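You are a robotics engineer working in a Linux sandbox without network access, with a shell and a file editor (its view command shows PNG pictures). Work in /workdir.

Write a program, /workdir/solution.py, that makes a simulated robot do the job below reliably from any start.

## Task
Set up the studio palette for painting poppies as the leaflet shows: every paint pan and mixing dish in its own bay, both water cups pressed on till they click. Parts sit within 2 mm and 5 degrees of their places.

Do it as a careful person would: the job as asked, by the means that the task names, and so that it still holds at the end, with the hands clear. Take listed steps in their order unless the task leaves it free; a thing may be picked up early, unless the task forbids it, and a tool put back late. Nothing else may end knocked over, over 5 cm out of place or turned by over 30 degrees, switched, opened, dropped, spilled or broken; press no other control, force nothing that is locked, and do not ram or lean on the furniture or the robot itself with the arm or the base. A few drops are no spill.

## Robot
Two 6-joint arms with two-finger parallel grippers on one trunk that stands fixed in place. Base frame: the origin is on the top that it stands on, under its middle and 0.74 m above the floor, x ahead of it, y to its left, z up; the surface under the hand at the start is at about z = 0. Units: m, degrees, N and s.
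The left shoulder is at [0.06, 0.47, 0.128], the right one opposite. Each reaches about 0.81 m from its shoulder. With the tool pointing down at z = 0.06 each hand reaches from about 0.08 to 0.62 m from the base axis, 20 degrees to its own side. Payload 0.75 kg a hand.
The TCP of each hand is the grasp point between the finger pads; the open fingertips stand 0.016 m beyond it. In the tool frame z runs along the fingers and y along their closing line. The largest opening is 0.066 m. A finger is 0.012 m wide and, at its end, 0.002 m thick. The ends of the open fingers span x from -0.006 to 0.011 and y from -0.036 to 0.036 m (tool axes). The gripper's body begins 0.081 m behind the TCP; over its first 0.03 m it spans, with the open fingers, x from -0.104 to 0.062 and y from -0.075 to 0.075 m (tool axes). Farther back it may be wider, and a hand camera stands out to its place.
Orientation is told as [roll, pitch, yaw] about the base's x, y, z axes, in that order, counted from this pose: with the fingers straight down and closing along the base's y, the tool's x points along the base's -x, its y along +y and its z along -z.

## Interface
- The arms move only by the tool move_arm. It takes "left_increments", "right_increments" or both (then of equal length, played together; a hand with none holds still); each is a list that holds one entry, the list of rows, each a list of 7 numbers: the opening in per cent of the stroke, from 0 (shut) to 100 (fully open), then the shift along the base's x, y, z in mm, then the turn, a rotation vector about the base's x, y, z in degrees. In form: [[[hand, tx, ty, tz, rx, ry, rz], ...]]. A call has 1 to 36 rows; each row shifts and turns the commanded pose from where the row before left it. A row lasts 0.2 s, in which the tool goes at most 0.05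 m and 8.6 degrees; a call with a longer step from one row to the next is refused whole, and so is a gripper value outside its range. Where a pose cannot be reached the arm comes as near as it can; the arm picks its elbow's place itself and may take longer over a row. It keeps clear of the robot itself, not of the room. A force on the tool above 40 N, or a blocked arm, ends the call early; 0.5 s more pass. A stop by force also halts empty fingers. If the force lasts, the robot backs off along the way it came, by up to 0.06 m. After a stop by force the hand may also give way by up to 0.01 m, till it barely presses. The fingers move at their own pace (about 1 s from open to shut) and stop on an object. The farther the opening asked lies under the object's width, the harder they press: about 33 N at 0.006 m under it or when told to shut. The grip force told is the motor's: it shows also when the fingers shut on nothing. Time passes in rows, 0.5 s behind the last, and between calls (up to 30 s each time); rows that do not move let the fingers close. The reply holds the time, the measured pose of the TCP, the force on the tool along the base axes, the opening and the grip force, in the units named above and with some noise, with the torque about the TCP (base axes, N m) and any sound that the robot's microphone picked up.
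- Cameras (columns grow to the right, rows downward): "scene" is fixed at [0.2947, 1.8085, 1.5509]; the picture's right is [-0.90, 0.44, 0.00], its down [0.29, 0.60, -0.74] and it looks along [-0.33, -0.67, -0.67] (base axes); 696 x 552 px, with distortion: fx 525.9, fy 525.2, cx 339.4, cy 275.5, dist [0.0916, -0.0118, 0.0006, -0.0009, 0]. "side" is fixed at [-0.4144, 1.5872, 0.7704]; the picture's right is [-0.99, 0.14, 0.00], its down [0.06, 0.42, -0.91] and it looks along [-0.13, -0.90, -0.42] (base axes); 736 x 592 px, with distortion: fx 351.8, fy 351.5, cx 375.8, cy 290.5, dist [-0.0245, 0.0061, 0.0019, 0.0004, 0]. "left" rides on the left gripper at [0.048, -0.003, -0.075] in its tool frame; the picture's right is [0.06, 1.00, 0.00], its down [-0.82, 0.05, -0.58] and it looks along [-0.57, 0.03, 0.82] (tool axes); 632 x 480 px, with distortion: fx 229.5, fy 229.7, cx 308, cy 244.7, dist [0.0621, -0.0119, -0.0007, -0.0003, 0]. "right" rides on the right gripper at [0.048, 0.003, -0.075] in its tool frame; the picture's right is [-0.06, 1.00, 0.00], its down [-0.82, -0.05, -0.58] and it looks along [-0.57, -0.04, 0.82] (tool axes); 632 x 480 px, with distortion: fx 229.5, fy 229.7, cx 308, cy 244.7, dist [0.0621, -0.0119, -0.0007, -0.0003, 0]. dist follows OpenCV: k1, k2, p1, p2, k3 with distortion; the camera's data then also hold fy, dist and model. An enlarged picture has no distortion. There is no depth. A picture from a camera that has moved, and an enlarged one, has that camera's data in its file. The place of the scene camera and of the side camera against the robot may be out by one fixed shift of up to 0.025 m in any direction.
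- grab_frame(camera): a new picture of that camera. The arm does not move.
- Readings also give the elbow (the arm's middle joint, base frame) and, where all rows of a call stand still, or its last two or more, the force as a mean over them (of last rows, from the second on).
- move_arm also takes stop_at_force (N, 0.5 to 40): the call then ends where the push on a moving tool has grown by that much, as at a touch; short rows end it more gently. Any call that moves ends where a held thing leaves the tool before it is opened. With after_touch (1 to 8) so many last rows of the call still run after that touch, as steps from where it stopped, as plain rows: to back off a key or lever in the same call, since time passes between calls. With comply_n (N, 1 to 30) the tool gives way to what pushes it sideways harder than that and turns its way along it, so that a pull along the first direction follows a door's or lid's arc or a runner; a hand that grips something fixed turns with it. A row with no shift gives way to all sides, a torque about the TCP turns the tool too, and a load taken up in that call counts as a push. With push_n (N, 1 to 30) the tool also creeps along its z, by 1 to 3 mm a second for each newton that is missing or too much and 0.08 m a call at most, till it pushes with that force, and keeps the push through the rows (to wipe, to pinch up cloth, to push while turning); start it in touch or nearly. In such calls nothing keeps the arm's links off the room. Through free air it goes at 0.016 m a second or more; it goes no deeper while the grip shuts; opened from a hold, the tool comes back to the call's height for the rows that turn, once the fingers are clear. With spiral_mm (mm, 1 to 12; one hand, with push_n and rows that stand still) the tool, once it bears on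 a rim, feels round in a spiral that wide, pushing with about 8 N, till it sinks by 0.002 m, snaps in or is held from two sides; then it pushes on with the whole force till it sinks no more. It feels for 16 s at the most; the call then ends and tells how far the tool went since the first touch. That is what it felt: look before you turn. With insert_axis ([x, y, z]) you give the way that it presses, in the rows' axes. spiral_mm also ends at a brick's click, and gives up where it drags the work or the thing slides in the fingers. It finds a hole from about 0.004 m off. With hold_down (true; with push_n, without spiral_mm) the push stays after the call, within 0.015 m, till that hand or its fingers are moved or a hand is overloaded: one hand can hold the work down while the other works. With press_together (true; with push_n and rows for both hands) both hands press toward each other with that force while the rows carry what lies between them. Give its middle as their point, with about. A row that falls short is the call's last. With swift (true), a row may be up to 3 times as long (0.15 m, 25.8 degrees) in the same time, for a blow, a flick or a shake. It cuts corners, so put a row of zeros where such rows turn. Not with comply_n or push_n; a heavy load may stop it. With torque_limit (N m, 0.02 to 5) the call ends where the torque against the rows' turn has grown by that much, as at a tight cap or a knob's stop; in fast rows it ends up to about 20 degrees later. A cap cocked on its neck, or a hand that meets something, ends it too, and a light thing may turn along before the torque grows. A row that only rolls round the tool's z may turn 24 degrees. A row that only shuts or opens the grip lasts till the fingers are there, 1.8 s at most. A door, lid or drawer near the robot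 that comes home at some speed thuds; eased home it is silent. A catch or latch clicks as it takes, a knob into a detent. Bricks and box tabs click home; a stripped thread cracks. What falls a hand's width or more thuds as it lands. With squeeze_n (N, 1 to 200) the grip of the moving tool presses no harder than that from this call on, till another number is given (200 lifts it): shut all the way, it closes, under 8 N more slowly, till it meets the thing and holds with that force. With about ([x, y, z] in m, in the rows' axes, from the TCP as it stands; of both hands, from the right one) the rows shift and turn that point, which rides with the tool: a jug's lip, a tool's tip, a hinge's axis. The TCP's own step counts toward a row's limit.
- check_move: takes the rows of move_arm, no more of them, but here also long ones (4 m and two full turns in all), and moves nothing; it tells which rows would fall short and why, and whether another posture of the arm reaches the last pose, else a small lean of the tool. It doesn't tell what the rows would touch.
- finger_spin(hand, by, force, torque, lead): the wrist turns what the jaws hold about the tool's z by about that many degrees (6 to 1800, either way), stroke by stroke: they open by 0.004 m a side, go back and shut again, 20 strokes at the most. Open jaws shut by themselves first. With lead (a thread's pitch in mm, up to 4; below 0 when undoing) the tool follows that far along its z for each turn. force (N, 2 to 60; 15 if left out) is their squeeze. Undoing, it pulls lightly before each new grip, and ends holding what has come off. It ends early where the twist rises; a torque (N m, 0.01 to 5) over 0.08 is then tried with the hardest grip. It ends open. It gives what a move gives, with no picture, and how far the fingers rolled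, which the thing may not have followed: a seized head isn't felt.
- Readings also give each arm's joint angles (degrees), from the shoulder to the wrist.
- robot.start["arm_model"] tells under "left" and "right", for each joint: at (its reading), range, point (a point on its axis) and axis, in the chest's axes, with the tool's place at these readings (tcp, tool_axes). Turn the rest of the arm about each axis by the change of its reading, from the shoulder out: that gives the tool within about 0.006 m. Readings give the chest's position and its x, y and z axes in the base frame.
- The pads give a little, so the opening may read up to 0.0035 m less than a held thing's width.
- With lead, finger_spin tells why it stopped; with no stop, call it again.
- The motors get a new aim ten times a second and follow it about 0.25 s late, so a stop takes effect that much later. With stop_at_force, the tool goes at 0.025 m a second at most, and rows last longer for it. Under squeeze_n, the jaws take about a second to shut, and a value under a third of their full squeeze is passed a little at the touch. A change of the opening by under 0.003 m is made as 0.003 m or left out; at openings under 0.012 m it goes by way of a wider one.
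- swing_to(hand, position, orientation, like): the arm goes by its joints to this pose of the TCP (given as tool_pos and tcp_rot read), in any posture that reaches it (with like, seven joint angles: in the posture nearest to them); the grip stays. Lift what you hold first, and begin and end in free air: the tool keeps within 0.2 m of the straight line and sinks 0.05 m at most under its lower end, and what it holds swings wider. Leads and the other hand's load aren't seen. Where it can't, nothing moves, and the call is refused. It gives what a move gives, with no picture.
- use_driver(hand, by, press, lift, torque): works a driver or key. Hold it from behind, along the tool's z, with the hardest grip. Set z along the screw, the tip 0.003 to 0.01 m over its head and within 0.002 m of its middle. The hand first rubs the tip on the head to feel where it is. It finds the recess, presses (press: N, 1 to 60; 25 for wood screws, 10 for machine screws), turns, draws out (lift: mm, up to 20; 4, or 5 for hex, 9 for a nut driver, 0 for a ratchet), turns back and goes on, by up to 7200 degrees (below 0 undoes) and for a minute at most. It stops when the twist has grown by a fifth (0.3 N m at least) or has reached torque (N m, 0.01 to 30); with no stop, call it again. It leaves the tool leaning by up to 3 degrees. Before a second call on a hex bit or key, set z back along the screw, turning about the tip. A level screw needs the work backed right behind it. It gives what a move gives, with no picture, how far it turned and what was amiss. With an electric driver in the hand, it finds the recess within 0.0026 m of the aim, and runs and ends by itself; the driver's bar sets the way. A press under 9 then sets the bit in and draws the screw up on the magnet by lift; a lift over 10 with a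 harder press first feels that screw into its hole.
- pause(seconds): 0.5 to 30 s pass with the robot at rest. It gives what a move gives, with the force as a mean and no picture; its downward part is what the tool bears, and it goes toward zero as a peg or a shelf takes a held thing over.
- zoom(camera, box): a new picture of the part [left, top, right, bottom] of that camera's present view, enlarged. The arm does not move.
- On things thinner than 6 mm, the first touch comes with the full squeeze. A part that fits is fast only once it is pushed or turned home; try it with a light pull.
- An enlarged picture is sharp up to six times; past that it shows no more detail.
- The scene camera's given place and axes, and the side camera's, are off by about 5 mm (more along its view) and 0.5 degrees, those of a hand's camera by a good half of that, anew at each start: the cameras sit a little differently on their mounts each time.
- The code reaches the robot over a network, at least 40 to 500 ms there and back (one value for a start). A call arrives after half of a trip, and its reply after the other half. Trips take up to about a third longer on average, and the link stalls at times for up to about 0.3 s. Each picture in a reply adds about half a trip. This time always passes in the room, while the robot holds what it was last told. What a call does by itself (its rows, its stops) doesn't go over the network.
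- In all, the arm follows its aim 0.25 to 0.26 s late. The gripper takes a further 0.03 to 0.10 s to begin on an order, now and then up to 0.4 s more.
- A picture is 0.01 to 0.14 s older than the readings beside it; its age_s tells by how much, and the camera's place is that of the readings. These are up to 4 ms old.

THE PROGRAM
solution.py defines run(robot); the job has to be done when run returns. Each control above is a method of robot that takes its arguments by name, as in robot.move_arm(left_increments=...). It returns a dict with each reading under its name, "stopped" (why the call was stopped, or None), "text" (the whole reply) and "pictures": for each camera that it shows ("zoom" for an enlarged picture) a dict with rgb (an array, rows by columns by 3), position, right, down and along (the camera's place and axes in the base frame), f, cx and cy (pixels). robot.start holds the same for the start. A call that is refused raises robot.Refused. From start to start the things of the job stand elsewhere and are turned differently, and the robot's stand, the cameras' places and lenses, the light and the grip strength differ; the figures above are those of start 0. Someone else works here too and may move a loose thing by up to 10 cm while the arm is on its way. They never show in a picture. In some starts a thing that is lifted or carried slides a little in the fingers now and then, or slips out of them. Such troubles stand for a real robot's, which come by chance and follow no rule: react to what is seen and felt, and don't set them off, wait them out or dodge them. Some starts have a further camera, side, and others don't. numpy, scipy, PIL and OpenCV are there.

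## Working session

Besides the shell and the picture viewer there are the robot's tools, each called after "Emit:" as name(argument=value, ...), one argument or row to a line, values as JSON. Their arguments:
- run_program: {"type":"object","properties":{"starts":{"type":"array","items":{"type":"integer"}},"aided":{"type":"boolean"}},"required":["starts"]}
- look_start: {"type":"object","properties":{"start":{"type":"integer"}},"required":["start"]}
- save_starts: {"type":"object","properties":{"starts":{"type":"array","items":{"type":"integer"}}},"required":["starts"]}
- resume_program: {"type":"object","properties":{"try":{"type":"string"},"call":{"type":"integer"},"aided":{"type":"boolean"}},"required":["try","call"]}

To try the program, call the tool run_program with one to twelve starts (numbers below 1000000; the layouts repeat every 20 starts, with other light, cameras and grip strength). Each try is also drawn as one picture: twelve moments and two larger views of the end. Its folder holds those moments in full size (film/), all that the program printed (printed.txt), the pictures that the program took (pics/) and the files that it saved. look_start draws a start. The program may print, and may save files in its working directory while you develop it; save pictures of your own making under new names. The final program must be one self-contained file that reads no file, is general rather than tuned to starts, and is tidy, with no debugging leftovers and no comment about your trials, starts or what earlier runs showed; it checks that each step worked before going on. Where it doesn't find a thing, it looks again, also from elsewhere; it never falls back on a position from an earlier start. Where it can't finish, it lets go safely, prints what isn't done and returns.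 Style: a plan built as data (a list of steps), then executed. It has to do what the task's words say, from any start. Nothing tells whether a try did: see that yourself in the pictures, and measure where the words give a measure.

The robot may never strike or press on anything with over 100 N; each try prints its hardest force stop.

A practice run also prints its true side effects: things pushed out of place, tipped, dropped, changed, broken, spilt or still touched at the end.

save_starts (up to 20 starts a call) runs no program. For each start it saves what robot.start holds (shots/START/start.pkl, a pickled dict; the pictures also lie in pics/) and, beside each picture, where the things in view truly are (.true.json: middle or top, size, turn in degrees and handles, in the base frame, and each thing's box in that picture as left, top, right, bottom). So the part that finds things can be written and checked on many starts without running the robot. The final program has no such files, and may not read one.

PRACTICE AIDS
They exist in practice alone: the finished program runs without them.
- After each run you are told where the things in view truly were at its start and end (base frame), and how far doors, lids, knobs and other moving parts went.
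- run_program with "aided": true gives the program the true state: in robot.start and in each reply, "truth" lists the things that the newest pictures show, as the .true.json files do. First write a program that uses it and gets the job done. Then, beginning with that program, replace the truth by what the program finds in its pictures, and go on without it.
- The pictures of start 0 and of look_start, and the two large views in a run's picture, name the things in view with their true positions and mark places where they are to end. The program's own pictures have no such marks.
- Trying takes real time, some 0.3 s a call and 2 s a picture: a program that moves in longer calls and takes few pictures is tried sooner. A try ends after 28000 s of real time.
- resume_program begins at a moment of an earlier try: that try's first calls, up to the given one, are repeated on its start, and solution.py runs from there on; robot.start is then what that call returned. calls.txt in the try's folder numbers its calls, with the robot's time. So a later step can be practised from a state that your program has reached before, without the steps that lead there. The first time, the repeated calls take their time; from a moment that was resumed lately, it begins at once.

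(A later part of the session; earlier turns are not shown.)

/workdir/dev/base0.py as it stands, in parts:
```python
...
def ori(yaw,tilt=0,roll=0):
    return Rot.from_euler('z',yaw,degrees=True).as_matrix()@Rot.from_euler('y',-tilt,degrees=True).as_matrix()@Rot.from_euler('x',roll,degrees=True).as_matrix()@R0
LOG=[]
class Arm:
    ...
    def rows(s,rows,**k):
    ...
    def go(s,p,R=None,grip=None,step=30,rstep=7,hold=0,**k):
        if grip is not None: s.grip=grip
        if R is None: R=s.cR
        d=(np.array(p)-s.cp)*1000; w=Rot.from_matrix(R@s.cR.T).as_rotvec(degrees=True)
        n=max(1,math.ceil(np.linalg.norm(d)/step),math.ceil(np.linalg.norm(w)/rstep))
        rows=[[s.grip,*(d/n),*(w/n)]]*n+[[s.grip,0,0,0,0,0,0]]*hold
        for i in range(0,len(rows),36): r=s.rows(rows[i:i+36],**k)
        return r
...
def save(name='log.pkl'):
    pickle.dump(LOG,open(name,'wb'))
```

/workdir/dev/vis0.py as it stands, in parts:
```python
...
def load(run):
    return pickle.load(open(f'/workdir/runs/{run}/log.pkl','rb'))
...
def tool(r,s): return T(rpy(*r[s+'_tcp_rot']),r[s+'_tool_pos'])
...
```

```bash
cd /workdir; cat >> dev/base0.py <<'E'
def T(R=np.eye(3),p=(0,0,0)):
    M=np.eye(4); M[:3,:3]=R; M[:3,3]=p; return M
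def rz(a): c,s=np.cos(a),np.sin(a); return np.array([[c,-s,0],[s,c,0],[0,0,1]])
def ry(a): c,s=np.cos(a),np.sin(a); return np.array([[c,0,s],[0,1,0],[-s,0,c]])
def fk(q,sg,L3=0.1997):
    A=rz(q[0])@ry(q[1]); e=np.array([0.06,0.47*sg,0.128])+A@[0.05955,0,0.3]
    B=A@ry(q[2]); w=e+B[:,2]*0.3
    R=B@rz(q[3])@ry(q[4])@rz(q[5])
    return T(R,w+R[:,2]*L3)
def ik(M,sg,L3=0.1997):
    w=M[:3,3]-M[:3,2]*L3-[0.06,0.47*sg,0.128]; az=np.arctan2(w[1],w[0]); r=np.hypot(w[0],w[1]); d=np.hypot(r,w[2])
    L1=np.hypot(.05955,.3); dl=np.arctan2(.05955,.3); g=np.arctan2(r,w[2])
    a=g-np.arccos((L1*L1+d*d-.09)/(2*L1*d)); b=g+np.arccos((.09+d*d-L1*L1)/(.6*d))
    W=(rz(az)@ry(b)).T@M[:3,:3]
    return np.array([az,a-dl,b-a+dl,np.arctan2(W[1,2],W[0,2]),np.arccos(W[2,2]),np.arctan2(W[2,1],-W[2,0])])
def jgo(A,Q,tag=None,**k):
    sg=1 if A.side=='left' else -1
    M=T(A.cR,A.cp); rows=[]
    for q in Q:
        N=fk(q,sg); rows.append([A.grip,*((N[:3,3]-M[:3,3])*1000),*Rot.from_matrix(N[:3,:3]@M[:3,:3].T).as_rotvec(degrees=True)]); M=N
    r=A.rows(rows,**k); LOG[-1]['tag']=tag; return r
E
cat > dev/e3.py <<'E'
def run(robot):
    t0=time.time()
    pal=[t for t in robot.start['truth'] if t['name']=='studio palette'][0]
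    A=Arm(robot,'left'); B=Arm(robot,'right')
    B.go([0.28,-0.30,0.22],ori(0),hold=2)
    A.go([0.40,0.03,0.07],ori(-90,20),hold=2)
    q0=ik(T(A.cR,A.cp),1); D=np.radians
    if abs(pal['yaw']+90)<1:
        for j in range(6):
            q=q0.copy()
            for d in [1]*20+[-1]*40+[1]*20:
                q[j]+=D(d*0.1*(0.5 if j==0 else 1)); jgo(A,[q],('ramp',j))
    else:
        rng=np.random.default_rng(0)
        for mode in range(5):
          for k in range(14):
            dq=D(rng.uniform(-.3,.3,6)); q=q0+dq
            a=D([1.0,2.0,2.5,2.0,2.0,2.0])*[1,1,1,1,1,1]
            if mode==0: Q=[q-a]*3+[q-a*.5,q,q]
            if mode==1: Q=[q-a]*3+[q-a*f for f in np.linspace(.9,0,10)]
            if mode==2: Q=[q+a*f*(-1)**i for i,f in enumerate(np.linspace(1,0,14))]
            if mode==3: Q=[q+a*f*(-1)**i for i,f in enumerate(np.linspace(.7,0,12)) for _ in (0,1)]
            if mode==4: Q=[q+a*f*(-1)**i for i,f in enumerate(np.linspace(.7,0,34))]
            jgo(A,Q,('rep',mode)); robot.pause(seconds=0.5); jgo(A,[q],('after',mode))
    print(time.time()-t0)
    save()
E
cat dev/base0.py dev/e3.py > solution.py
```

```text
(no output)
```

Emit:
run_program(
  starts=[8,11,6],
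  aided=true,
)

```text
start 8: the program ran to its end; ended at 396 s after 482 calls; force stops 0; side effects: none; picture: runs/006_start8/film.png
truly, at the start (base frame, m): studio palette middle [0.376, -0.011, 0.01], turned -90.0 degrees; scarlet paint pan middle [0.187, -0.064, 0.008], turned -152.0 degrees; rose paint pan middle [0.207, 0.007, 0.008], turned -20.0 degrees; sienna paint pan middle [0.496, 0.249, 0.008], turned -100.0 degrees; orange paint pan middle [0.456, -0.399, 0.008], turned 104.0 degrees; lemon paint pan middle [0.099, 0.119, 0.008], turned 73.0 degrees; grey paint pan middle [0.148, -0.312, 0.008], turned -99.0 degrees; ultramarine paint pan middle [0.361, -0.241, 0.008], turned -118.0 degrees; turquoise paint pan middle [0.237, 0.334, 0.008], turned 4.0 degrees; sap green paint pan middle [0.241, 0.199, 0.008], turned 138.0 degrees; violet paint pan middle [0.113, -0.135, 0.008], turned -17.0 degrees; plain mixing dish middle [0.332, 0.271, 0.008], turned 58.0 degrees; divided mixing dish middle [0.433, -0.29, 0.008], turned -96.0 degrees; clip-on water cup middle [0.196, -0.149, 0.019], turned -93.0 degrees; clip-on water cup middle [0.221, 0.073, 0.019], turned 174.0 degrees; palette leaflet middle [0.593, -0.034, 0.133], turned -89.0 degrees
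truly, at the end (base frame, m): studio palette middle [0.376, -0.011, 0.01], turned -90.0 degrees; scarlet paint pan middle [0.187, -0.064, 0.008], turned -152.0 degrees; rose paint pan middle [0.207, 0.007, 0.008], turned -20.0 degrees; sienna paint pan middle [0.496, 0.249, 0.008], turned -100.0 degrees; orange paint pan middle [0.456, -0.399, 0.008], turned 104.0 degrees; lemon paint pan middle [0.099, 0.119, 0.008], turned 73.0 degrees; grey paint pan middle [0.148, -0.312, 0.008], turned -99.0 degrees; ultramarine paint pan middle [0.361, -0.241, 0.008], turned -118.0 degrees; turquoise paint pan middle [0.237, 0.334, 0.008], turned 4.0 degrees; sap green paint pan middle [0.241, 0.199, 0.008], turned 138.0 degrees; violet paint pan middle [0.113, -0.135, 0.008], turned -17.0 degrees; plain mixing dish middle [0.332, 0.271, 0.008], turned 58.0 degrees; divided mixing dish middle [0.433, -0.29, 0.008], turned -96.0 degrees; clip-on water cup middle [0.196, -0.149, 0.019], turned -93.0 degrees; clip-on water cup middle [0.221, 0.073, 0.019], turned 174.0 degrees; palette leaflet middle [0.593, -0.034, 0.133], turned -89.0 degrees
193.3330979347229

start 11: the program crashed; ended at 33 s after 24 calls; force stops 0; side effects: none; picture: runs/006_start11/film.png
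truly, at the start (base frame, m): studio palette middle [0.365, -0.001, 0.01], turned 173.0 degrees; scarlet paint pan middle [0.372, -0.172, 0.008], turned -80.0 degrees; rose paint pan middle [0.121, 0.074, 0.008], turned -49.0 degrees; sienna paint pan middle [0.303, 0.149, 0.008], turned -112.0 degrees; orange paint pan middle [0.289, -0.183, 0.008], turned 0.0 degrees; lemon paint pan middle [0.282, 0.253, 0.008], turned -74.0 degrees; grey paint pan middle [0.379, -0.293, 0.008], turned 19.0 degrees; ultramarine paint pan middle [0.507, -0.317, 0.008], turned -67.0 degrees; turquoise paint pan middle [0.35, 0.24, 0.008], turned -71.0 degrees; sap green paint pan middle [0.335, 0.332, 0.008], turned 8.0 degrees; violet paint pan middle [0.459, -0.258, 0.008], turned -74.0 degrees; plain mixing dish middle [0.441, 0.258, 0.008], turned 65.0 degrees; divided mixing dish middle [0.599, -0.264, 0.008], turned 118.0 degrees; clip-on water cup middle [0.442, 0.163, 0.019], turned -92.0 degrees; clip-on water cup middle [0.299, -0.256, 0.019], turned -40.0 degrees; palette leaflet middle [0.634, 0.06, 0.133], turned -92.0 degrees
truly, at the end (base frame, m): studio palette middle [0.365, -0.001, 0.01], turned 173.0 degrees; scarlet paint pan middle [0.372, -0.172, 0.008], turned -80.0 degrees; rose paint pan middle [0.121, 0.074, 0.008], turned -49.0 degrees; sienna paint pan middle [0.303, 0.149, 0.008], turned -112.0 degrees; orange paint pan middle [0.289, -0.183, 0.008], turned 0.0 degrees; lemon paint pan middle [0.282, 0.253, 0.008], turned -74.0 degrees; grey paint pan middle [0.379, -0.293, 0.008], turned 19.0 degrees; ultramarine paint pan middle [0.507, -0.317, 0.008], turned -67.0 degrees; turquoise paint pan middle [0.35, 0.24, 0.008], turned -71.0 degrees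; sap green paint pan middle [0.335, 0.332, 0.008], turned 8.0 degrees; violet paint pan middle [0.459, -0.258, 0.008], turned -74.0 degrees; plain mixing dish middle [0.441, 0.258, 0.008], turned 65.0 degrees; divided mixing dish middle [0.599, -0.264, 0.008], turned 118.0 degrees; clip-on water cup middle [0.442, 0.163, 0.019], turned -92.0 degrees; clip-on water cup middle [0.299, -0.256, 0.019], turned -40.0 degrees; palette leaflet middle [0.634, 0.06, 0.133], turned -92.0 degrees
Traceback (most recent call last):
  File "solution.py", line 91, in run
    jgo(A,Q,('rep',mode)); robot.pause(seconds=0.5); jgo(A,[q],('after',mode))
    ~~~^^^^^^^^^^^^^^^^^^
  File "solution.py", line 67, in jgo
    r=A.rows(rows,**k); LOG[-1]['tag']=tag; return r
  File "solution.py", line 17, in rows
    r=s.robot.move_arm(**{s.side+'_increments':[rows]},**k)
Refused: row 1 steps farther than a row can; nothing moved

start 6: the program crashed; ended at 34 s after 24 calls; force stops 0; side effects: none; picture: runs/006_start6/film.png
truly, at the start (base frame, m): studio palette middle [0.309, 0.02, 0.01], turned -2.0 degrees; scarlet paint pan middle [0.329, -0.165, 0.008], turned 46.0 degrees; rose paint pan middle [0.454, 0.371, 0.008], turned -101.0 degrees; sienna paint pan middle [0.193, 0.261, 0.008], turned 97.0 degrees; orange paint pan middle [0.402, -0.245, 0.008], turned -84.0 degrees; lemon paint pan middle [0.238, 0.169, 0.008], turned 146.0 degrees; grey paint pan middle [0.147, -0.326, 0.008], turned -175.0 degrees; ultramarine paint pan middle [0.189, -0.153, 0.008], turned -139.0 degrees; turquoise paint pan middle [0.35, 0.352, 0.008], turned 124.0 degrees; sap green paint pan middle [0.449, 0.296, 0.008], turned -11.0 degrees; violet paint pan middle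 [0.332, -0.229, 0.008], turned 130.0 degrees; plain mixing dish middle [0.458, 0.194, 0.008], turned -1.0 degrees; divided mixing dish middle [0.509, -0.351, 0.008], turned 137.0 degrees; clip-on water cup middle [0.608, 0.266, 0.019], turned 155.0 degrees; clip-on water cup middle [0.145, -0.22, 0.019], turned 140.0 degrees; palette leaflet middle [0.642, -0.015, 0.133], turned -90.0 degrees
truly, at the end (base frame, m): studio palette middle [0.309, 0.02, 0.01], turned -2.0 degrees; scarlet paint pan middle [0.329, -0.165, 0.008], turned 46.0 degrees; rose paint pan middle [0.454, 0.371, 0.008], turned -101.0 degrees; sienna paint pan middle [0.193, 0.261, 0.008], turned 97.0 degrees; orange paint pan middle [0.402, -0.245, 0.008], turned -84.0 degrees; lemon paint pan middle [0.238, 0.169, 0.008], turned 146.0 degrees; grey paint pan middle [0.147, -0.326, 0.008], turned -175.0 degrees; ultramarine paint pan middle [0.189, -0.153, 0.008], turned -139.0 degrees; turquoise paint pan middle [0.35, 0.352, 0.008], turned 124.0 degrees; sap green paint pan middle [0.449, 0.296, 0.008], turned -11.0 degrees; violet paint pan middle [0.332, -0.229, 0.008], turned 130.0 degrees; plain mixing dish middle [0.458, 0.194, 0.008], turned -1.0 degrees; divided mixing dish middle [0.509, -0.351, 0.008], turned 137.0 degrees; clip-on water cup middle [0.608, 0.266, 0.019], turned 155.0 degrees; clip-on water cup middle [0.145, -0.22, 0.019], turned 140.0 degrees; palette leaflet middle [0.642, -0.015, 0.133], turned -90.0 degrees
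Traceback (most recent call last):
  File "solution.py", line 91, in run
    jgo(A,Q,('rep',mode)); robot.pause(seconds=0.5); jgo(A,[q],('after',mode))
    ~~~^^^^^^^^^^^^^^^^^^
  File "solution.py", line 67, in jgo
    r=A.rows(rows,**k); LOG[-1]['tag']=tag; return r
  File "solution.py", line 17, in rows
    r=s.robot.move_arm(**{s.side+'_increments':[rows]},**k)
Refused: row 1 steps farther than a row can; nothing moved
```

```bash
cd /workdir; cat > dev/an6.py <<'E'
import sys; sys.path.insert(0,'dev')
from vis0 import *
np.set_printoptions(suppress=True,linewidth=250,precision=2)
L=[e for e in load('006_start8') if e.get('tag')]
q00=ik(T(L[-1]['cR'],L[-1]['cp']),1)
for j in range(6):
    d=[e for e in L if e['tag']==('ramp',j)]
    Q=np.degrees([ik(tool(e['r'],'left'),1)-q00 for e in d]); C=np.degrees([ik(T(e['cR'],e['cp']),1)-q00 for e in d])
    print('joint',j); print(' '.join(f'{c:.2f}:{q:.2f}' for c,q in zip(C[:,j],Q[:,j]))); print('others',Q[0],Q[19],Q[59],Q[-1])
for run in ('006_start11','006_start6'):
  L=[e for e in load(run) if e.get('tag')]
  for m in range(5):
   for t in ('rep','after'):
    d=[e for e in L if e['tag']==(t,m)]
    E=np.degrees([ik(tool(e['r'],'left'),1)-ik(T(e['cR'],e['cp']),1) for e in d]); P=np.array([tool(e['r'],'left')[:3,3]-e['cp'] for e in d])*1000
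    print(run,m,t,'mean',E.mean(0),'sd',E.std(0),'P',P.mean(0),P.std(0))
E
python3 dev/an6.py
```

```text
joint 0
0.05:0.49 0.10:0.54 0.15:0.53 0.20:0.54 0.25:0.72 0.30:0.72 0.35:0.73 0.40:0.74 0.45:0.90 0.50:0.92 0.55:0.92 0.60:0.98 0.65:1.08 0.70:1.09 0.75:1.19 0.80:1.19 0.85:1.30 0.90:1.30 0.95:1.38 1.00:1.39 0.95:1.39 0.90:1.39 0.85:1.42 0.80:1.42 0.75:1.41 0.70:1.41 0.65:1.40 0.60:1.19 0.55:1.19 0.50:1.08 0.45:1.08 0.40:0.96 0.35:0.97 0.30:0.81 0.25:0.80 0.20:0.81 0.15:0.72 0.10:0.72 0.05:0.72 -0.00:0.72 -0.05:0.72 -0.10:0.61 -0.15:0.51 -0.20:0.43 -0.25:0.45 -0.30:0.25 -0.35:0.25 -0.40:0.24 -0.45:0.21 -0.50:0.16 -0.55:0.07 -0.60:0.07 -0.65:-0.06 -0.70:-0.07 -0.75:-0.12 -0.80:-0.17 -0.85:-0.19 -0.90:-0.27 -0.95:-0.30 -1.00:-0.33 -0.95:-0.42 -0.90:-0.43 -0.85:-0.43 -0.80:-0.42 -0.75:-0.42 -0.70:-0.42 -0.65:-0.33 -0.60:-0.30 -0.55:-0.27 -0.50:-0.20 -0.45:-0.16 -0.40:-0.06 -0.35:-0.05 -0.30:0.09 -0.25:0.09 -0.20:0.15 -0.15:0.17 -0.10:0.24 -0.05:0.27 -0.00:0.33
others [ 0.49  0.1  -0.28 -1.22  1.88  0.54] [ 1.39  0.3  -0.52 -1.31  1.88  0.97] [-0.33  0.36 -0.22 -1.15  1.61  0.76] [ 0.33  0.47 -0.38 -1.17  1.53  0.82]
joint 1
0.10:0.43 0.20:0.45 0.30:0.44 0.40:0.47 0.50:0.48 0.60:0.48 0.70:0.47 0.80:0.62 0.90:0.61 1.00:0.71 1.10:0.80 1.20:1.01 1.30:1.17 1.40:1.22 1.50:1.29 1.60:1.35 1.70:1.50 1.80:1.50 1.90:1.58 2.00:1.55 1.90:1.60 1.80:1.63 1.70:1.65 1.60:1.64 1.50:1.69 1.40:1.69 1.30:1.69 1.20:1.70 1.10:1.62 1.00:1.66 0.90:1.69 0.80:1.72 0.70:1.66 0.60:1.62 0.50:1.63 0.40:1.65 0.30:1.60 0.20:1.60 0.10:1.53 0.00:1.57 -0.10:1.55 -0.20:1.39 -0.30:1.32 -0.40:1.20 -0.50:1.20 -0.60:1.21 -0.70:1.19 -0.80:0.97 -0.90:0.92 -1.00:0.89 -1.10:0.59 -1.20:0.59 -1.30:0.42 -1.40:0.43 -1.50:0.45 -1.60:0.25 -1.70:0.20 -1.80:0.13 -1.90:0.08 -2.00:0.03 -1.90:-0.17 -1.80:-0.24 -1.70:-0.20 -1.60:-0.21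 -1.50:-0.27 -1.40:-0.29 -1.30:-0.27 -1.20:-0.31 -1.10:-0.37 -1.00:-0.32 -0.90:-0.34 -0.80:-0.35 -0.70:-0.37 -0.60:-0.37 -0.50:-0.37 -0.40:-0.38 -0.30:-0.32 -0.20:-0.28 -0.10:-0.28 0.00:-0.19
others [ 0.36  0.43 -0.27 -1.22  1.36  0.98] [ 0.43  1.55  0.02 -1.32  1.1   0.95] [ 0.47  0.03 -0.68 -1.11  1.99  0.46] [ 0.5  -0.19 -0.5  -1.18  1.51  0.62]
joint 2
0.10:-0.05 0.20:0.04 0.30:0.08 0.40:0.05 0.50:0.30 0.60:0.30 0.70:0.31 0.80:0.37 0.90:0.34 1.00:0.23 1.10:0.47 1.20:0.82 1.30:0.87 1.40:0.88 1.50:0.95 1.60:1.12 1.70:1.29 1.80:1.44 1.90:1.48 2.00:1.69 1.90:1.73 1.80:1.67 1.70:1.68 1.60:1.65 1.50:1.63 1.40:1.55 1.30:1.47 1.20:1.32 1.10:1.34 1.00:1.01 0.90:0.95 0.80:0.92 0.70:0.61 0.60:0.56 0.50:0.50 0.40:0.14 0.30:0.03 0.20:0.10 0.10:-0.18 -0.00:-0.06 -0.10:-0.41 -0.20:-0.44 -0.30:-0.49 -0.40:-0.55 -0.50:-1.09 -0.60:-0.95 -0.70:-1.10 -0.80:-1.16 -0.90:-1.06 -1.00:-1.13 -1.10:-1.21 -1.20:-1.40 -1.30:-1.58 -1.40:-1.64 -1.50:-1.82 -1.60:-1.97 -1.70:-1.92 -1.80:-1.97 -1.90:-1.96 -2.00:-2.13 -1.90:-2.20 -1.80:-2.12 -1.70:-2.12 -1.60:-2.09 -1.50:-2.07 -1.40:-2.03 -1.30:-1.93 -1.20:-1.53 -1.10:-1.51 -1.00:-1.29 -0.90:-1.28 -0.80:-1.23 -0.70:-1.31 -0.60:-1.25 -0.50:-0.95 -0.40:-0.86 -0.30:-0.63 -0.20:-0.61 -0.10:-0.57 -0.00:-0.59
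others [ 0.46 -0.22 -0.05 -1.16  1.16  0.67] [ 0.52  0.02  1.69 -1.13  1.34  0.77] [ 0.52  0.43 -2.13 -1.25  1.79  0.99] [ 0.54  0.4  -0.59 -1.35  1.42  0.95]
joint 3
0.10:-1.03 0.20:-1.04 0.30:-1.04 0.40:-0.95 0.50:-0.95 0.60:-0.75 0.70:-0.75 0.80:-0.75 0.90:-0.36 1.00:-0.36 1.10:-0.36 1.20:-0.37 1.30:-0.09 1.40:-0.09 1.50:-0.12 1.60:-0.12 1.70:0.28 1.80:0.28 1.90:0.28 2.00:0.62 1.90:0.71 1.80:0.71 1.70:0.71 1.60:0.25 1.50:0.25 1.40:0.25 1.30:0.25 1.20:0.25 1.10:0.22 1.00:0.23 0.90:-0.28 0.80:-0.28 0.70:-0.28 0.60:-0.28 0.50:-0.28 0.40:-0.78 0.30:-0.85 0.20:-0.85 0.10:-0.85 0.00:-0.85 -0.10:-0.85 -0.20:-1.46 -0.30:-1.38 -0.40:-1.38 -0.50:-1.38 -0.60:-1.70 -0.70:-1.91 -0.80:-1.91 -0.90:-1.91 -1.00:-1.91 -1.10:-1.95 -1.20:-1.96 -1.30:-2.39 -1.40:-2.53 -1.50:-2.53 -1.60:-2.53 -1.70:-2.54 -1.80:-2.51 -1.90:-2.98 -2.00:-2.98 -1.90:-2.98 -1.80:-3.02 -1.70:-3.10 -1.60:-2.67 -1.50:-2.68 -1.40:-2.68 -1.30:-2.68 -1.20:-2.68 -1.10:-2.33 -1.00:-2.18 -0.90:-2.19 -0.80:-2.26 -0.70:-1.72 -0.60:-1.72 -0.50:-1.74 -0.40:-1.74 -0.30:-1.74 -0.20:-1.39 -0.10:-1.39 0.00:-1.39
others [ 0.55  0.42 -0.55 -1.03  1.34  0.81] [ 0.52  0.37 -0.3   0.62  1.45  1.14] [ 0.49  0.55 -0.53 -2.98  1.7   0.67] [ 0.5   0.48 -0.31 -1.39  1.51  0.83]
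joint 4
0.10:1.50 0.20:1.49 0.30:1.55 0.40:1.55 0.50:1.51 0.60:1.61 0.70:1.95 0.80:2.22 0.90:2.24 1.00:2.24 1.10:2.22 1.20:2.20 1.30:2.28 1.40:2.37 1.50:2.99 1.60:3.01 1.70:3.01 1.80:2.96 1.90:3.07 2.00:3.06 1.90:3.06 1.80:3.06 1.70:3.05 1.60:3.05 1.50:3.03 1.40:2.88 1.30:2.90 1.20:2.92 1.10:2.94 1.00:2.97 0.90:3.01 0.80:2.26 0.70:2.27 0.60:2.27 0.50:2.28 0.40:2.32 0.30:1.64 0.20:1.62 0.10:1.59 0.00:1.55 -0.10:1.57 -0.20:1.58 -0.30:1.61 -0.40:1.26 -0.50:1.23 -0.60:1.24 -0.70:1.14 -0.80:1.18 -0.90:1.10 -1.00:0.68 -1.10:0.67 -1.20:0.69 -1.30:0.47 -1.40:0.50 -1.50:0.51 -1.60:0.04 -1.70:-0.17 -1.80:-0.16 -1.90:-0.15 -2.00:-0.12 -1.90:-0.11 -1.80:-0.10 -1.70:-0.08 -1.60:-0.10 -1.50:-0.13 -1.40:-0.15 -1.30:-0.05 -1.20:-0.06 -1.10:-0.03 -1.00:0.18 -0.90:0.40 -0.80:0.39 -0.70:0.53 -0.60:0.50 -0.50:0.45 -0.40:0.58 -0.30:0.58 -0.20:0.77 -0.10:0.85 0.00:0.80
others [ 0.5   0.49 -0.3  -1.39  1.5   0.83] [ 0.49  0.48 -0.29 -1.26  3.06  0.81] [ 0.48  0.49 -0.38 -1.23 -0.12  0.82] [ 0.53  0.44 -0.12 -1.31  0.8   0.87]
joint 5
0.10:1.26 0.20:1.24 0.30:1.24 0.40:1.24 0.50:1.23 0.60:1.24 0.70:1.25 0.80:1.34 0.90:1.41 1.00:1.52 1.10:1.83 1.20:1.83 1.30:1.88 1.40:1.88 1.50:1.88 1.60:2.20 1.70:2.20 1.80:2.20 1.90:2.20 2.00:2.77 1.90:2.77 1.80:2.77 1.70:2.76 1.60:2.21 1.50:2.20 1.40:2.19 1.30:2.19 1.20:2.21 1.10:2.19 1.00:1.87 0.90:1.87 0.80:1.87 0.70:1.87 0.60:1.42 0.50:1.42 0.40:1.42 0.30:1.40 0.20:1.40 0.10:1.01 0.00:1.01 -0.10:1.01 -0.20:1.01 -0.30:1.01 -0.40:0.59 -0.50:0.59 -0.60:0.59 -0.70:0.59 -0.80:0.21 -0.90:0.21 -1.00:0.21 -1.10:0.21 -1.20:0.02 -1.30:-0.44 -1.40:-0.45 -1.50:-0.37 -1.60:-0.38 -1.70:-0.37 -1.80:-0.77 -1.90:-0.77 -2.00:-0.77 -1.90:-0.77 -1.80:-0.77 -1.70:-0.77 -1.60:-0.83 -1.50:-0.83 -1.40:-0.51 -1.30:-0.51 -1.20:-0.42 -1.10:-0.42 -1.00:-0.41 -0.90:-0.41 -0.80:0.27 -0.70:0.26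 -0.60:0.26 -0.50:0.28 -0.40:0.28 -0.30:0.70 -0.20:0.71 -0.10:0.71 0.00:0.76
others [ 0.52  0.42 -0.09 -1.37  1.18  1.26] [ 0.55  0.46 -0.23 -1.2   1.5   2.77] [ 0.53  0.49 -0.34 -1.16  1.53 -0.77] [ 0.56  0.49 -0.35 -1.36  1.67  0.76]Traceback (most recent call last):
  File "/workdir/dev/an6.py", line 11, in <module>
    L=[e for e in load(run) if e.get('tag')]
                  ~~~~^^^^^
  File "/workdir/dev/vis0.py", line 21, in load
    return pickle.load(open(f'/workdir/runs/{run}/log.pkl','rb'))
                       ~~~~^^^^^^^^^^^^^^^^^^^^^^^^^^^^^^^^^^^^^
FileNotFoundError: [Errno 2] No such file or directory: '/workdir/runs/006_start11/log.pkl'
```

```bash
cd /workdir; ls; ls dev runs; cat dev/base0.py; cat dev/e3.py
```

```text
dev
pics
runs
shots
solution.py
start0
v
dev:
005_start11.pkl
005_start6.pkl
005_start8.pkl
an2.py
an3.py
an4.py
an5.py
an6.py
base0.py
cal2.py
cal_pal.py
e1.py
e2.py
e3.py
mont.py
palviews.pkl
vis0.py

runs:
002_start2
003_start0
004_start6
005_start11
005_start6
005_start8
006_start11
006_start6
006_start8
import numpy as np, time, pickle, math
from scipy.spatial.transform import Rotation as Rot
R0=np.diag([-1.,1.,-1.])
def rpy(r,p,y): return Rot.from_euler('xyz',[r,p,y],degrees=True).as_matrix()@R0
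def ori(yaw,tilt=0,roll=0):
    return Rot.from_euler('z',yaw,degrees=True).as_matrix()@Rot.from_euler('y',-tilt,degrees=True).as_matrix()@Rot.from_euler('x',roll,degrees=True).as_matrix()@R0
LOG=[]
class Arm:
    def __init__(s,robot,side):
        s.robot=robot; s.side=side; s.upd(robot.start); s.grip=100
        s.cp=s.p.copy(); s.cR=s.R.copy()
    def upd(s,r):
        s.r=r
        s.p=np.array(r[s.side+'_tool_pos']); s.R=rpy(*r[s.side+'_tcp_rot']); s.q=np.array(r[s.side+'_joint angles']); s.F=np.array(r[s.side+'_force']); s.w=r[s.side+'_gripper_width']
    def rows(s,rows,**k):
        rows=[[float(x) for x in r] for r in rows]
        r=s.robot.move_arm(**{s.side+'_increments':[rows]},**k)
        for w in rows:
            s.cp=s.cp+np.array(w[1:4])/1000; s.cR=Rot.from_rotvec(w[4:],degrees=True).as_matrix()@s.cR
        s.upd(r)
        LOG.append(dict(kind='move',side=s.side,rows=rows,k=k,cp=s.cp.copy(),cR=s.cR.copy(),r={a:b for a,b in r.items() if a!='pictures'}))
        if r['stopped']: print('STOP',r['stopped'])
        return r
    def go(s,p,R=None,grip=None,step=30,rstep=7,hold=0,**k):
        if grip is not None: s.grip=grip
        if R is None: R=s.cR
        d=(np.array(p)-s.cp)*1000; w=Rot.from_matrix(R@s.cR.T).as_rotvec(degrees=True)
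        n=max(1,math.ceil(np.linalg.norm(d)/step),math.ceil(np.linalg.norm(w)/rstep))
        rows=[[s.grip,*(d/n),*(w/n)]]*n+[[s.grip,0,0,0,0,0,0]]*hold
        for i in range(0,len(rows),36): r=s.rows(rows[i:i+36],**k)
        return r
    def pic(s,box=None,tag=''):
        r=s.robot.grab_frame(camera=s.side) if box is None else s.robot.zoom(camera=s.side,box=[float(b) for b in box])
        p=list(r['pictures'].values())[0]
        LOG.append(dict(kind='pic',side=s.side,pic=p,tag=tag,box=box,truth=r.get('truth'),r={a:b for a,b in s.r.items() if a!='pictures'}))
        return p
    def zoom_at(s,P,z=3,tag=''):
        c=s.p+s.R@np.array([0.048,-0.003 if s.side=='left' else 0.003,-0.075])
        sg=1 if s.side=='left' else -1
        A=np.array([[0.06*sg,1,0],[-0.82,0.05*sg,-0.58],[-0.57,0.035*sg,0.82]])@s.R.T
        v=A@(np.array(P)-c); u=308+229.5*v[0]/v[2]; w=244.7+229.5*v[1]/v[2]
        hw,hh=316/z,240/z
        u=np.clip(u,hw,632-hw); w=np.clip(w,hh,480-hh)
        return s.pic([u-hw,w-hh,u+hw,w+hh],tag)
def save(name='log.pkl'):
    pickle.dump(LOG,open(name,'wb'))
def T(R=np.eye(3),p=(0,0,0)):
    M=np.eye(4); M[:3,:3]=R; M[:3,3]=p; return M
def rz(a): c,s=np.cos(a),np.sin(a); return np.array([[c,-s,0],[s,c,0],[0,0,1]])
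def ry(a): c,s=np.cos(a),np.sin(a); return np.array([[c,0,s],[0,1,0],[-s,0,c]])
def fk(q,sg,L3=0.1997):
    A=rz(q[0])@ry(q[1]); e=np.array([0.06,0.47*sg,0.128])+A@[0.05955,0,0.3]
    B=A@ry(q[2]); w=e+B[:,2]*0.3
    R=B@rz(q[3])@ry(q[4])@rz(q[5])
    return T(R,w+R[:,2]*L3)
def ik(M,sg,L3=0.1997):
    w=M[:3,3]-M[:3,2]*L3-[0.06,0.47*sg,0.128]; az=np.arctan2(w[1],w[0]); r=np.hypot(w[0],w[1]); d=np.hypot(r,w[2])
    L1=np.hypot(.05955,.3); dl=np.arctan2(.05955,.3); g=np.arctan2(r,w[2])
    a=g-np.arccos((L1*L1+d*d-.09)/(2*L1*d)); b=g+np.arccos((.09+d*d-L1*L1)/(.6*d))
    W=(rz(az)@ry(b)).T@M[:3,:3]
    return np.array([az,a-dl,b-a+dl,np.arctan2(W[1,2],W[0,2]),np.arccos(W[2,2]),np.arctan2(W[2,1],-W[2,0])])
def jgo(A,Q,tag=None,**k):
    sg=1 if A.side=='left' else -1
    M=T(A.cR,A.cp); rows=[]
    for q in Q:
        N=fk(q,sg); rows.append([A.grip,*((N[:3,3]-M[:3,3])*1000),*Rot.from_matrix(N[:3,:3]@M[:3,:3].T).as_rotvec(degrees=True)]); M=N
    r=A.rows(rows,**k); LOG[-1]['tag']=tag; return r
def run(robot):
    t0=time.time()
    pal=[t for t in robot.start['truth'] if t['name']=='studio palette'][0]
    A=Arm(robot,'left'); B=Arm(robot,'right')
    B.go([0.28,-0.30,0.22],ori(0),hold=2)
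    A.go([0.40,0.03,0.07],ori(-90,20),hold=2)
    q0=ik(T(A.cR,A.cp),1); D=np.radians
    if abs(pal['yaw']+90)<1:
        for j in range(6):
            q=q0.copy()
            for d in [1]*20+[-1]*40+[1]*20:
                q[j]+=D(d*0.1*(0.5 if j==0 else 1)); jgo(A,[q],('ramp',j))
    else:
        rng=np.random.default_rng(0)
        for mode in range(5):
          for k in range(14):
            dq=D(rng.uniform(-.3,.3,6)); q=q0+dq
            a=D([1.0,2.0,2.5,2.0,2.0,2.0])*[1,1,1,1,1,1]
            if mode==0: Q=[q-a]*3+[q-a*.5,q,q]
            if mode==1: Q=[q-a]*3+[q-a*f for f in np.linspace(.9,0,10)]
            if mode==2: Q=[q+a*f*(-1)**i for i,f in enumerate(np.linspace(1,0,14))]
            if mode==3: Q=[q+a*f*(-1)**i for i,f in enumerate(np.linspace(.7,0,12)) for _ in (0,1)]
            if mode==4: Q=[q+a*f*(-1)**i for i,f in enumerate(np.linspace(.7,0,34))]
            jgo(A,Q,('rep',mode)); robot.pause(seconds=0.5); jgo(A,[q],('after',mode))
    print(time.time()-t0)
    save()
```

```bash
cd /workdir; cat dev/vis0.py; cat dev/an3.py; cat dev/an6.py
```

```text
import numpy as np, cv2, pickle
from scipy.spatial.transform import Rotation as Rot
from scipy import ndimage as ndi
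from scipy.optimize import least_squares
def T(R=np.eye(3),p=(0,0,0)):
    M=np.eye(4); M[:3,:3]=R; M[:3,3]=p; return M
def inv(M): return T(M[:3,:3].T,-M[:3,:3].T@M[:3,3])
def Rz(a): return Rot.from_euler('z',a,degrees=True).as_matrix()
def ap(M,P): return np.asarray(P)@M[:3,:3].T+M[:3,3]
def ex(v): return T(Rot.from_rotvec(v[3:]).as_matrix(),v[:3])
class View:
    def __init__(s,p):
        s.rgb=p['rgb']; s.f=p['f']; s.fy=p.get('fy',p['f']); s.cx=p['cx']; s.cy=p['cy']; s.dist=np.array(p.get('dist',[0]*5),float)
        U,_,V=np.linalg.svd(np.array([p['right'],p['down'],p['along']]).T)
        s.pose=T(U@V,p['position']); s.h,s.w=s.rgb.shape[:2]
    def proj(s,X):
        x=X[...,0]/X[...,2]; y=X[...,1]/X[...,2]; r2=x*x+y*y; k1,k2,p1,p2,k3=s.dist
        k=1+k1*r2+k2*r2*r2
        return np.stack([s.f*(x*k+2*p1*x*y+p2*(r2+2*x*x))+s.cx, s.fy*(y*k+p1*(r2+2*y*y)+2*p2*x*y)+s.cy],-1)
def load(run):
    return pickle.load(open(f'/workdir/runs/{run}/log.pkl','rb'))
def logim(rgb):
    return np.log(rgb.astype(np.float32).mean(2)+8)
def seg(a,b,step,trim=0.0015):
    a=np.array(a,float); b=np.array(b,float); L=np.linalg.norm(b-a); t=(b-a)/L
    n=max(2,int((L-2*trim)/step)+1)
    return a+np.linspace(trim,L-trim,n)[:,None]*t, np.tile(t,(n,1))
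def rect(cx,cy,w,h,z,step,trim=0.0015,sign=1):
    c=[(cx-w/2,cy-h/2,z),(cx+w/2,cy-h/2,z),(cx+w/2,cy+h/2,z),(cx-w/2,cy+h/2,z)]
    P,N=[],[]
    for i in range(4):
        p,t=seg(c[i],c[(i+1)%4],step,trim); P.append(p); N.append(sign*np.stack([t[:,1],-t[:,0],0*t[:,0]],1))
    return np.vstack(P),np.vstack(N)
def normals(v,M,P,N):
    Tn=np.cross([0,0,1.],N)
    uv=v.proj(ap(M,P)); t=v.proj(ap(M,P+1e-4*Tn))-uv; o=v.proj(ap(M,P+1e-4*N))-uv
    n=np.stack([t[:,1],-t[:,0]],1); n/=np.linalg.norm(n,axis=1,keepdims=True); n*=np.sign((n*o).sum(1))[:,None]
    return uv,n
def profile(img,uv,n,L,taps=(-2,-1,0,1,2),ds=0.5):
    s=np.arange(-L-3,L+3.01,ds); t=np.stack([-n[:,1],n[:,0]],1)
    acc=0
    for k in taps:
        xy=(uv+k*t)[:,None]+s[None,:,None]*n[:,None]
        acc=acc+cv2.remap(img,xy[...,0].astype(np.float32),xy[...,1].astype(np.float32),cv2.INTER_LINEAR,borderMode=cv2.BORDER_REPLICATE)
    return s,acc/len(taps)
def search(img,uv,n,L,sig=0.9):
    s,p=profile(img,uv,n,L)
    g=ndi.gaussian_filter1d(p,sig/0.5,axis=1,order=1)/0.5
    g=g[:,6:-6]; s=s[6:-6]
    i=np.argmax(g*np.exp(-0.5*(s/L)**2),1).clip(1,len(s)-2); k=np.arange(len(i))
    a,b,c=g[k,i-1],g[k,i],g[k,i+1]
    d=np.clip(0.5*(a-c)/np.minimum(a-2*b+c,-1e-9),-1,1)
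    return s[i]+0.5*d,b
def palmodel():
    P,N=[],[]
    for sy in(1,-1):
        for i in range(-2,3):
            p,n=rect(-.027+.036*i,sy*.062,.027,.037,0,.003); P.append(p);N.append(n)
    for sx in(1,-1):
        p,n=rect(-.027+sx*.0445,0,.083,.057,0,.003); P.append(p);N.append(n)
    p,n=rect(0,0,.2459,.1759,0,.003,.012,-1); P.append(p);N.append(n)
    return np.vstack(P),np.vstack(N)
PP,PN=palmodel()
def palfit(v,M,Ls,glob=False):
    img=logim(v.rgb); gm=ndi.minimum_filter(cv2.GaussianBlur(v.rgb.mean(2),(0,0),2),9)>42
    def ok(uv,M):
        m=(uv[:,0]>4)&(uv[:,0]<v.w-5)&(uv[:,1]>4)&(uv[:,1]<v.h-5)&(ap(M,PP)[:,2]>0.02)
        m[m]=gm[uv[m,1].astype(int),uv[m,0].astype(int)]; return m
    def run(M,Ls):
      for Lr in Ls:
        uv,n=normals(v,M,PP,PN); m=ok(uv,M); 
        if m.sum()<20: return M,0,9
        d,st=search(img,uv[m],n[m],Lr)
        g=st>0.015; tgt=(uv[m]+d[:,None]*n[m])[g]; idx=np.where(m)[0][g]
        f=lambda M:((v.proj(ap(M,PP[idx]))-tgt)*n[idx]).sum(1)
        for it in range(3):
            r=f(M); J=np.stack([(f(M@ex(e*1e-5))-r)/1e-5 for e in np.eye(6)],1)
            w=1/(1+(r/max(0.3,Lr/4))**2); M=M@ex(-np.linalg.solve((J*w[:,None]).T@J+1e3*np.eye(6),(J*w[:,None]).T@r))
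      r=f(M); return M,(abs(r)<0.5).sum(),np.median(abs(r))
    if not glob: return run(M,Ls)
    gx=cv2.Sobel(cv2.GaussianBlur(img,(0,0),2),cv2.CV_32F,1,0)/8; gy=cv2.Sobel(cv2.GaussianBlur(img,(0,0),2),cv2.CV_32F,0,1)/8
    c=[]
    for dw in (-.05,0,.05):
      for du in np.arange(-.13,.131,.013):
        for dv in np.arange(-.13,.131,.013):
            Mi=T(Rot.from_rotvec([du,dv,dw]).as_matrix())@M
            uv,n=normals(v,Mi,PP,PN); m=ok(uv,Mi); u=uv[m].round().astype(int)
            c.append((np.clip(gx[u[:,1],u[:,0]]*n[m,0]+gy[u[:,1],u[:,0]]*n[m,1],-.03,.03).sum(),Mi))
    c.sort(key=lambda a:-a[0])
    return max((run(Mi,Ls) for _,Mi in c[:4]),key=lambda a:a[1])
R0=np.diag([-1.,1.,-1.])
def rpy(r,p,y): return Rot.from_euler('xyz',[r,p,y],degrees=True).as_matrix()@R0
def rz(a): c,s=np.cos(a),np.sin(a); return np.array([[c,-s,0],[s,c,0],[0,0,1]])
def ry(a): c,s=np.cos(a),np.sin(a); return np.array([[c,0,s],[0,1,0],[-s,0,c]])
def fk(q,sg,L3=0.1997):
    """q own convention: az, q2,q4,u,q6,w (rad)"""
    A=rz(q[0])@ry(q[1]); e=np.array([0.06,0.47*sg,0.128])+A@[0.05955,0,0.3]
    B=A@ry(q[2]); w=e+B[:,2]*0.3
    R=B@rz(q[3])@ry(q[4])@rz(q[5])
    return T(R,w+R[:,2]*L3)
def ik(M,sg,L3=0.1997):
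    w=M[:3,3]-M[:3,2]*L3-[0.06,0.47*sg,0.128]; az=np.arctan2(w[1],w[0]); r=np.hypot(w[0],w[1]); d=np.hypot(r,w[2])
    L1=np.hypot(.05955,.3); dl=np.arctan2(.05955,.3); g=np.arctan2(r,w[2])
    a=g-np.arccos((L1*L1+d*d-.09)/(2*L1*d)); b=g+np.arccos((.09+d*d-L1*L1)/(.6*d))
    W=(rz(az)@ry(b)).T@M[:3,:3]
    return np.array([az,a-dl,b-a+dl,np.arctan2(W[1,2],W[0,2]),np.arccos(W[2,2]),np.arctan2(W[2,1],-W[2,0])])
def tool(r,s): return T(rpy(*r[s+'_tcp_rot']),r[s+'_tool_pos'])
def lg(M): return np.r_[M[:3,3],Rot.from_matrix(M[:3,:3]).as_rotvec()]
def jac(q,sg):
    M=fk(q,sg); J=[]
    for e in np.eye(6):
        N=fk(q+1e-6*e,sg); J.append(np.r_[N[:3,3]-M[:3,3],Rot.from_matrix(N[:3,:3]@M[:3,:3].T).as_rotvec()]/1e-6)
    return np.array(J).T
import sys; sys.path.insert(0,'dev')
from vis0 import *
np.set_printoptions(suppress=True,linewidth=200,precision=2)
U=np.array([1000]*3+[57.3]*3)
for run in ['005_start8','005_start11','005_start6']:
  D=pickle.load(open(f'dev/{run}.pkl','rb'))
  for s,sg in(('left',1),('right',-1)):
    d=[e for e in D if e['side']==s and e['tag']=='pose']
    if run=='005_start8':
      for e in d[:6]:
        q=ik(tool(e['r'],s),sg); print(np.degrees(q),np.array(e['r'][s+'_joint angles']),'cmd-q',np.degrees(ik(T(e['cR'],e['cp']),sg)-q),lg(inv(tool(e['r'],s))@e['cam'])*U)
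    C=[inv(tool(e['r'],s))@e['cam'] for e in d]; C0=C[0]@ex(np.mean([lg(inv(C[0])@c) for c in C],0))
    Q=[ik(e['cam']@inv(C0),sg) for e in d]
    QC=[ik(T(e['cR'],e['cp']),sg) for e in d]
    for mode in (0,1,2,3):
      def f(x):
        out=[x[6:9]/0.003*.3,x[9:12]/0.005*.3,x[12:15]/[.0005,.0005,.006]*.3,x[15:]*1]
        for e,q,qc in zip(d,Q,QC):
            dq=x[:6].copy()
            if mode>=1:
                M=fk(q,sg); r=np.hypot(*(M[:2,3]-M[:2,2]*.15-[.06,.47*sg])); re=r-np.sin(q[1]+.196)*.306
                dq[1]+=x[15]*(r-.45); dq[2]+=x[16]*(re-.29)
            if mode==2: dq+=x[17:23]*np.sign(qc-q)
            if mode==3: dq+=x[17:23]*(q-np.mean(Q,0))
            cam=fk(q+dq,sg)@C0@ex(x[6:12]); Wp=e['Wp']@ex([x[12],x[13],0,0,0,x[14]])
            out.append(lg(inv(cam)@Wp@inv(e['M']))*U*[1,1,1,5,5,5])
        return np.concatenate(out)
      r=least_squares(f,np.zeros(23),loss='cauchy',x_scale=0.01)
      res=r.fun[17:].reshape(-1,6)/[1,1,1,5,5,5]
      print(run,s,mode,'off',np.degrees(r.x[:6]),'mount',r.x[6:12]*U,'x',np.degrees(r.x[15:]),'res',np.median(abs(res),0))
import sys; sys.path.insert(0,'dev')
from vis0 import *
np.set_printoptions(suppress=True,linewidth=250,precision=2)
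L=[e for e in load('006_start8') if e.get('tag')]
q00=ik(T(L[-1]['cR'],L[-1]['cp']),1)
for j in range(6):
    d=[e for e in L if e['tag']==('ramp',j)]
    Q=np.degrees([ik(tool(e['r'],'left'),1)-q00 for e in d]); C=np.degrees([ik(T(e['cR'],e['cp']),1)-q00 for e in d])
    print('joint',j); print(' '.join(f'{c:.2f}:{q:.2f}' for c,q in zip(C[:,j],Q[:,j]))); print('others',Q[0],Q[19],Q[59],Q[-1])
for run in ('006_start11','006_start6'):
  L=[e for e in load(run) if e.get('tag')]
  for m in range(5):
   for t in ('rep','after'):
    d=[e for e in L if e['tag']==(t,m)]
    E=np.degrees([ik(tool(e['r'],'left'),1)-ik(T(e['cR'],e['cp']),1) for e in d]); P=np.array([tool(e['r'],'left')[:3,3]-e['cp'] for e in d])*1000
    print(run,m,t,'mean',E.mean(0),'sd',E.std(0),'P',P.mean(0),P.std(0))
```

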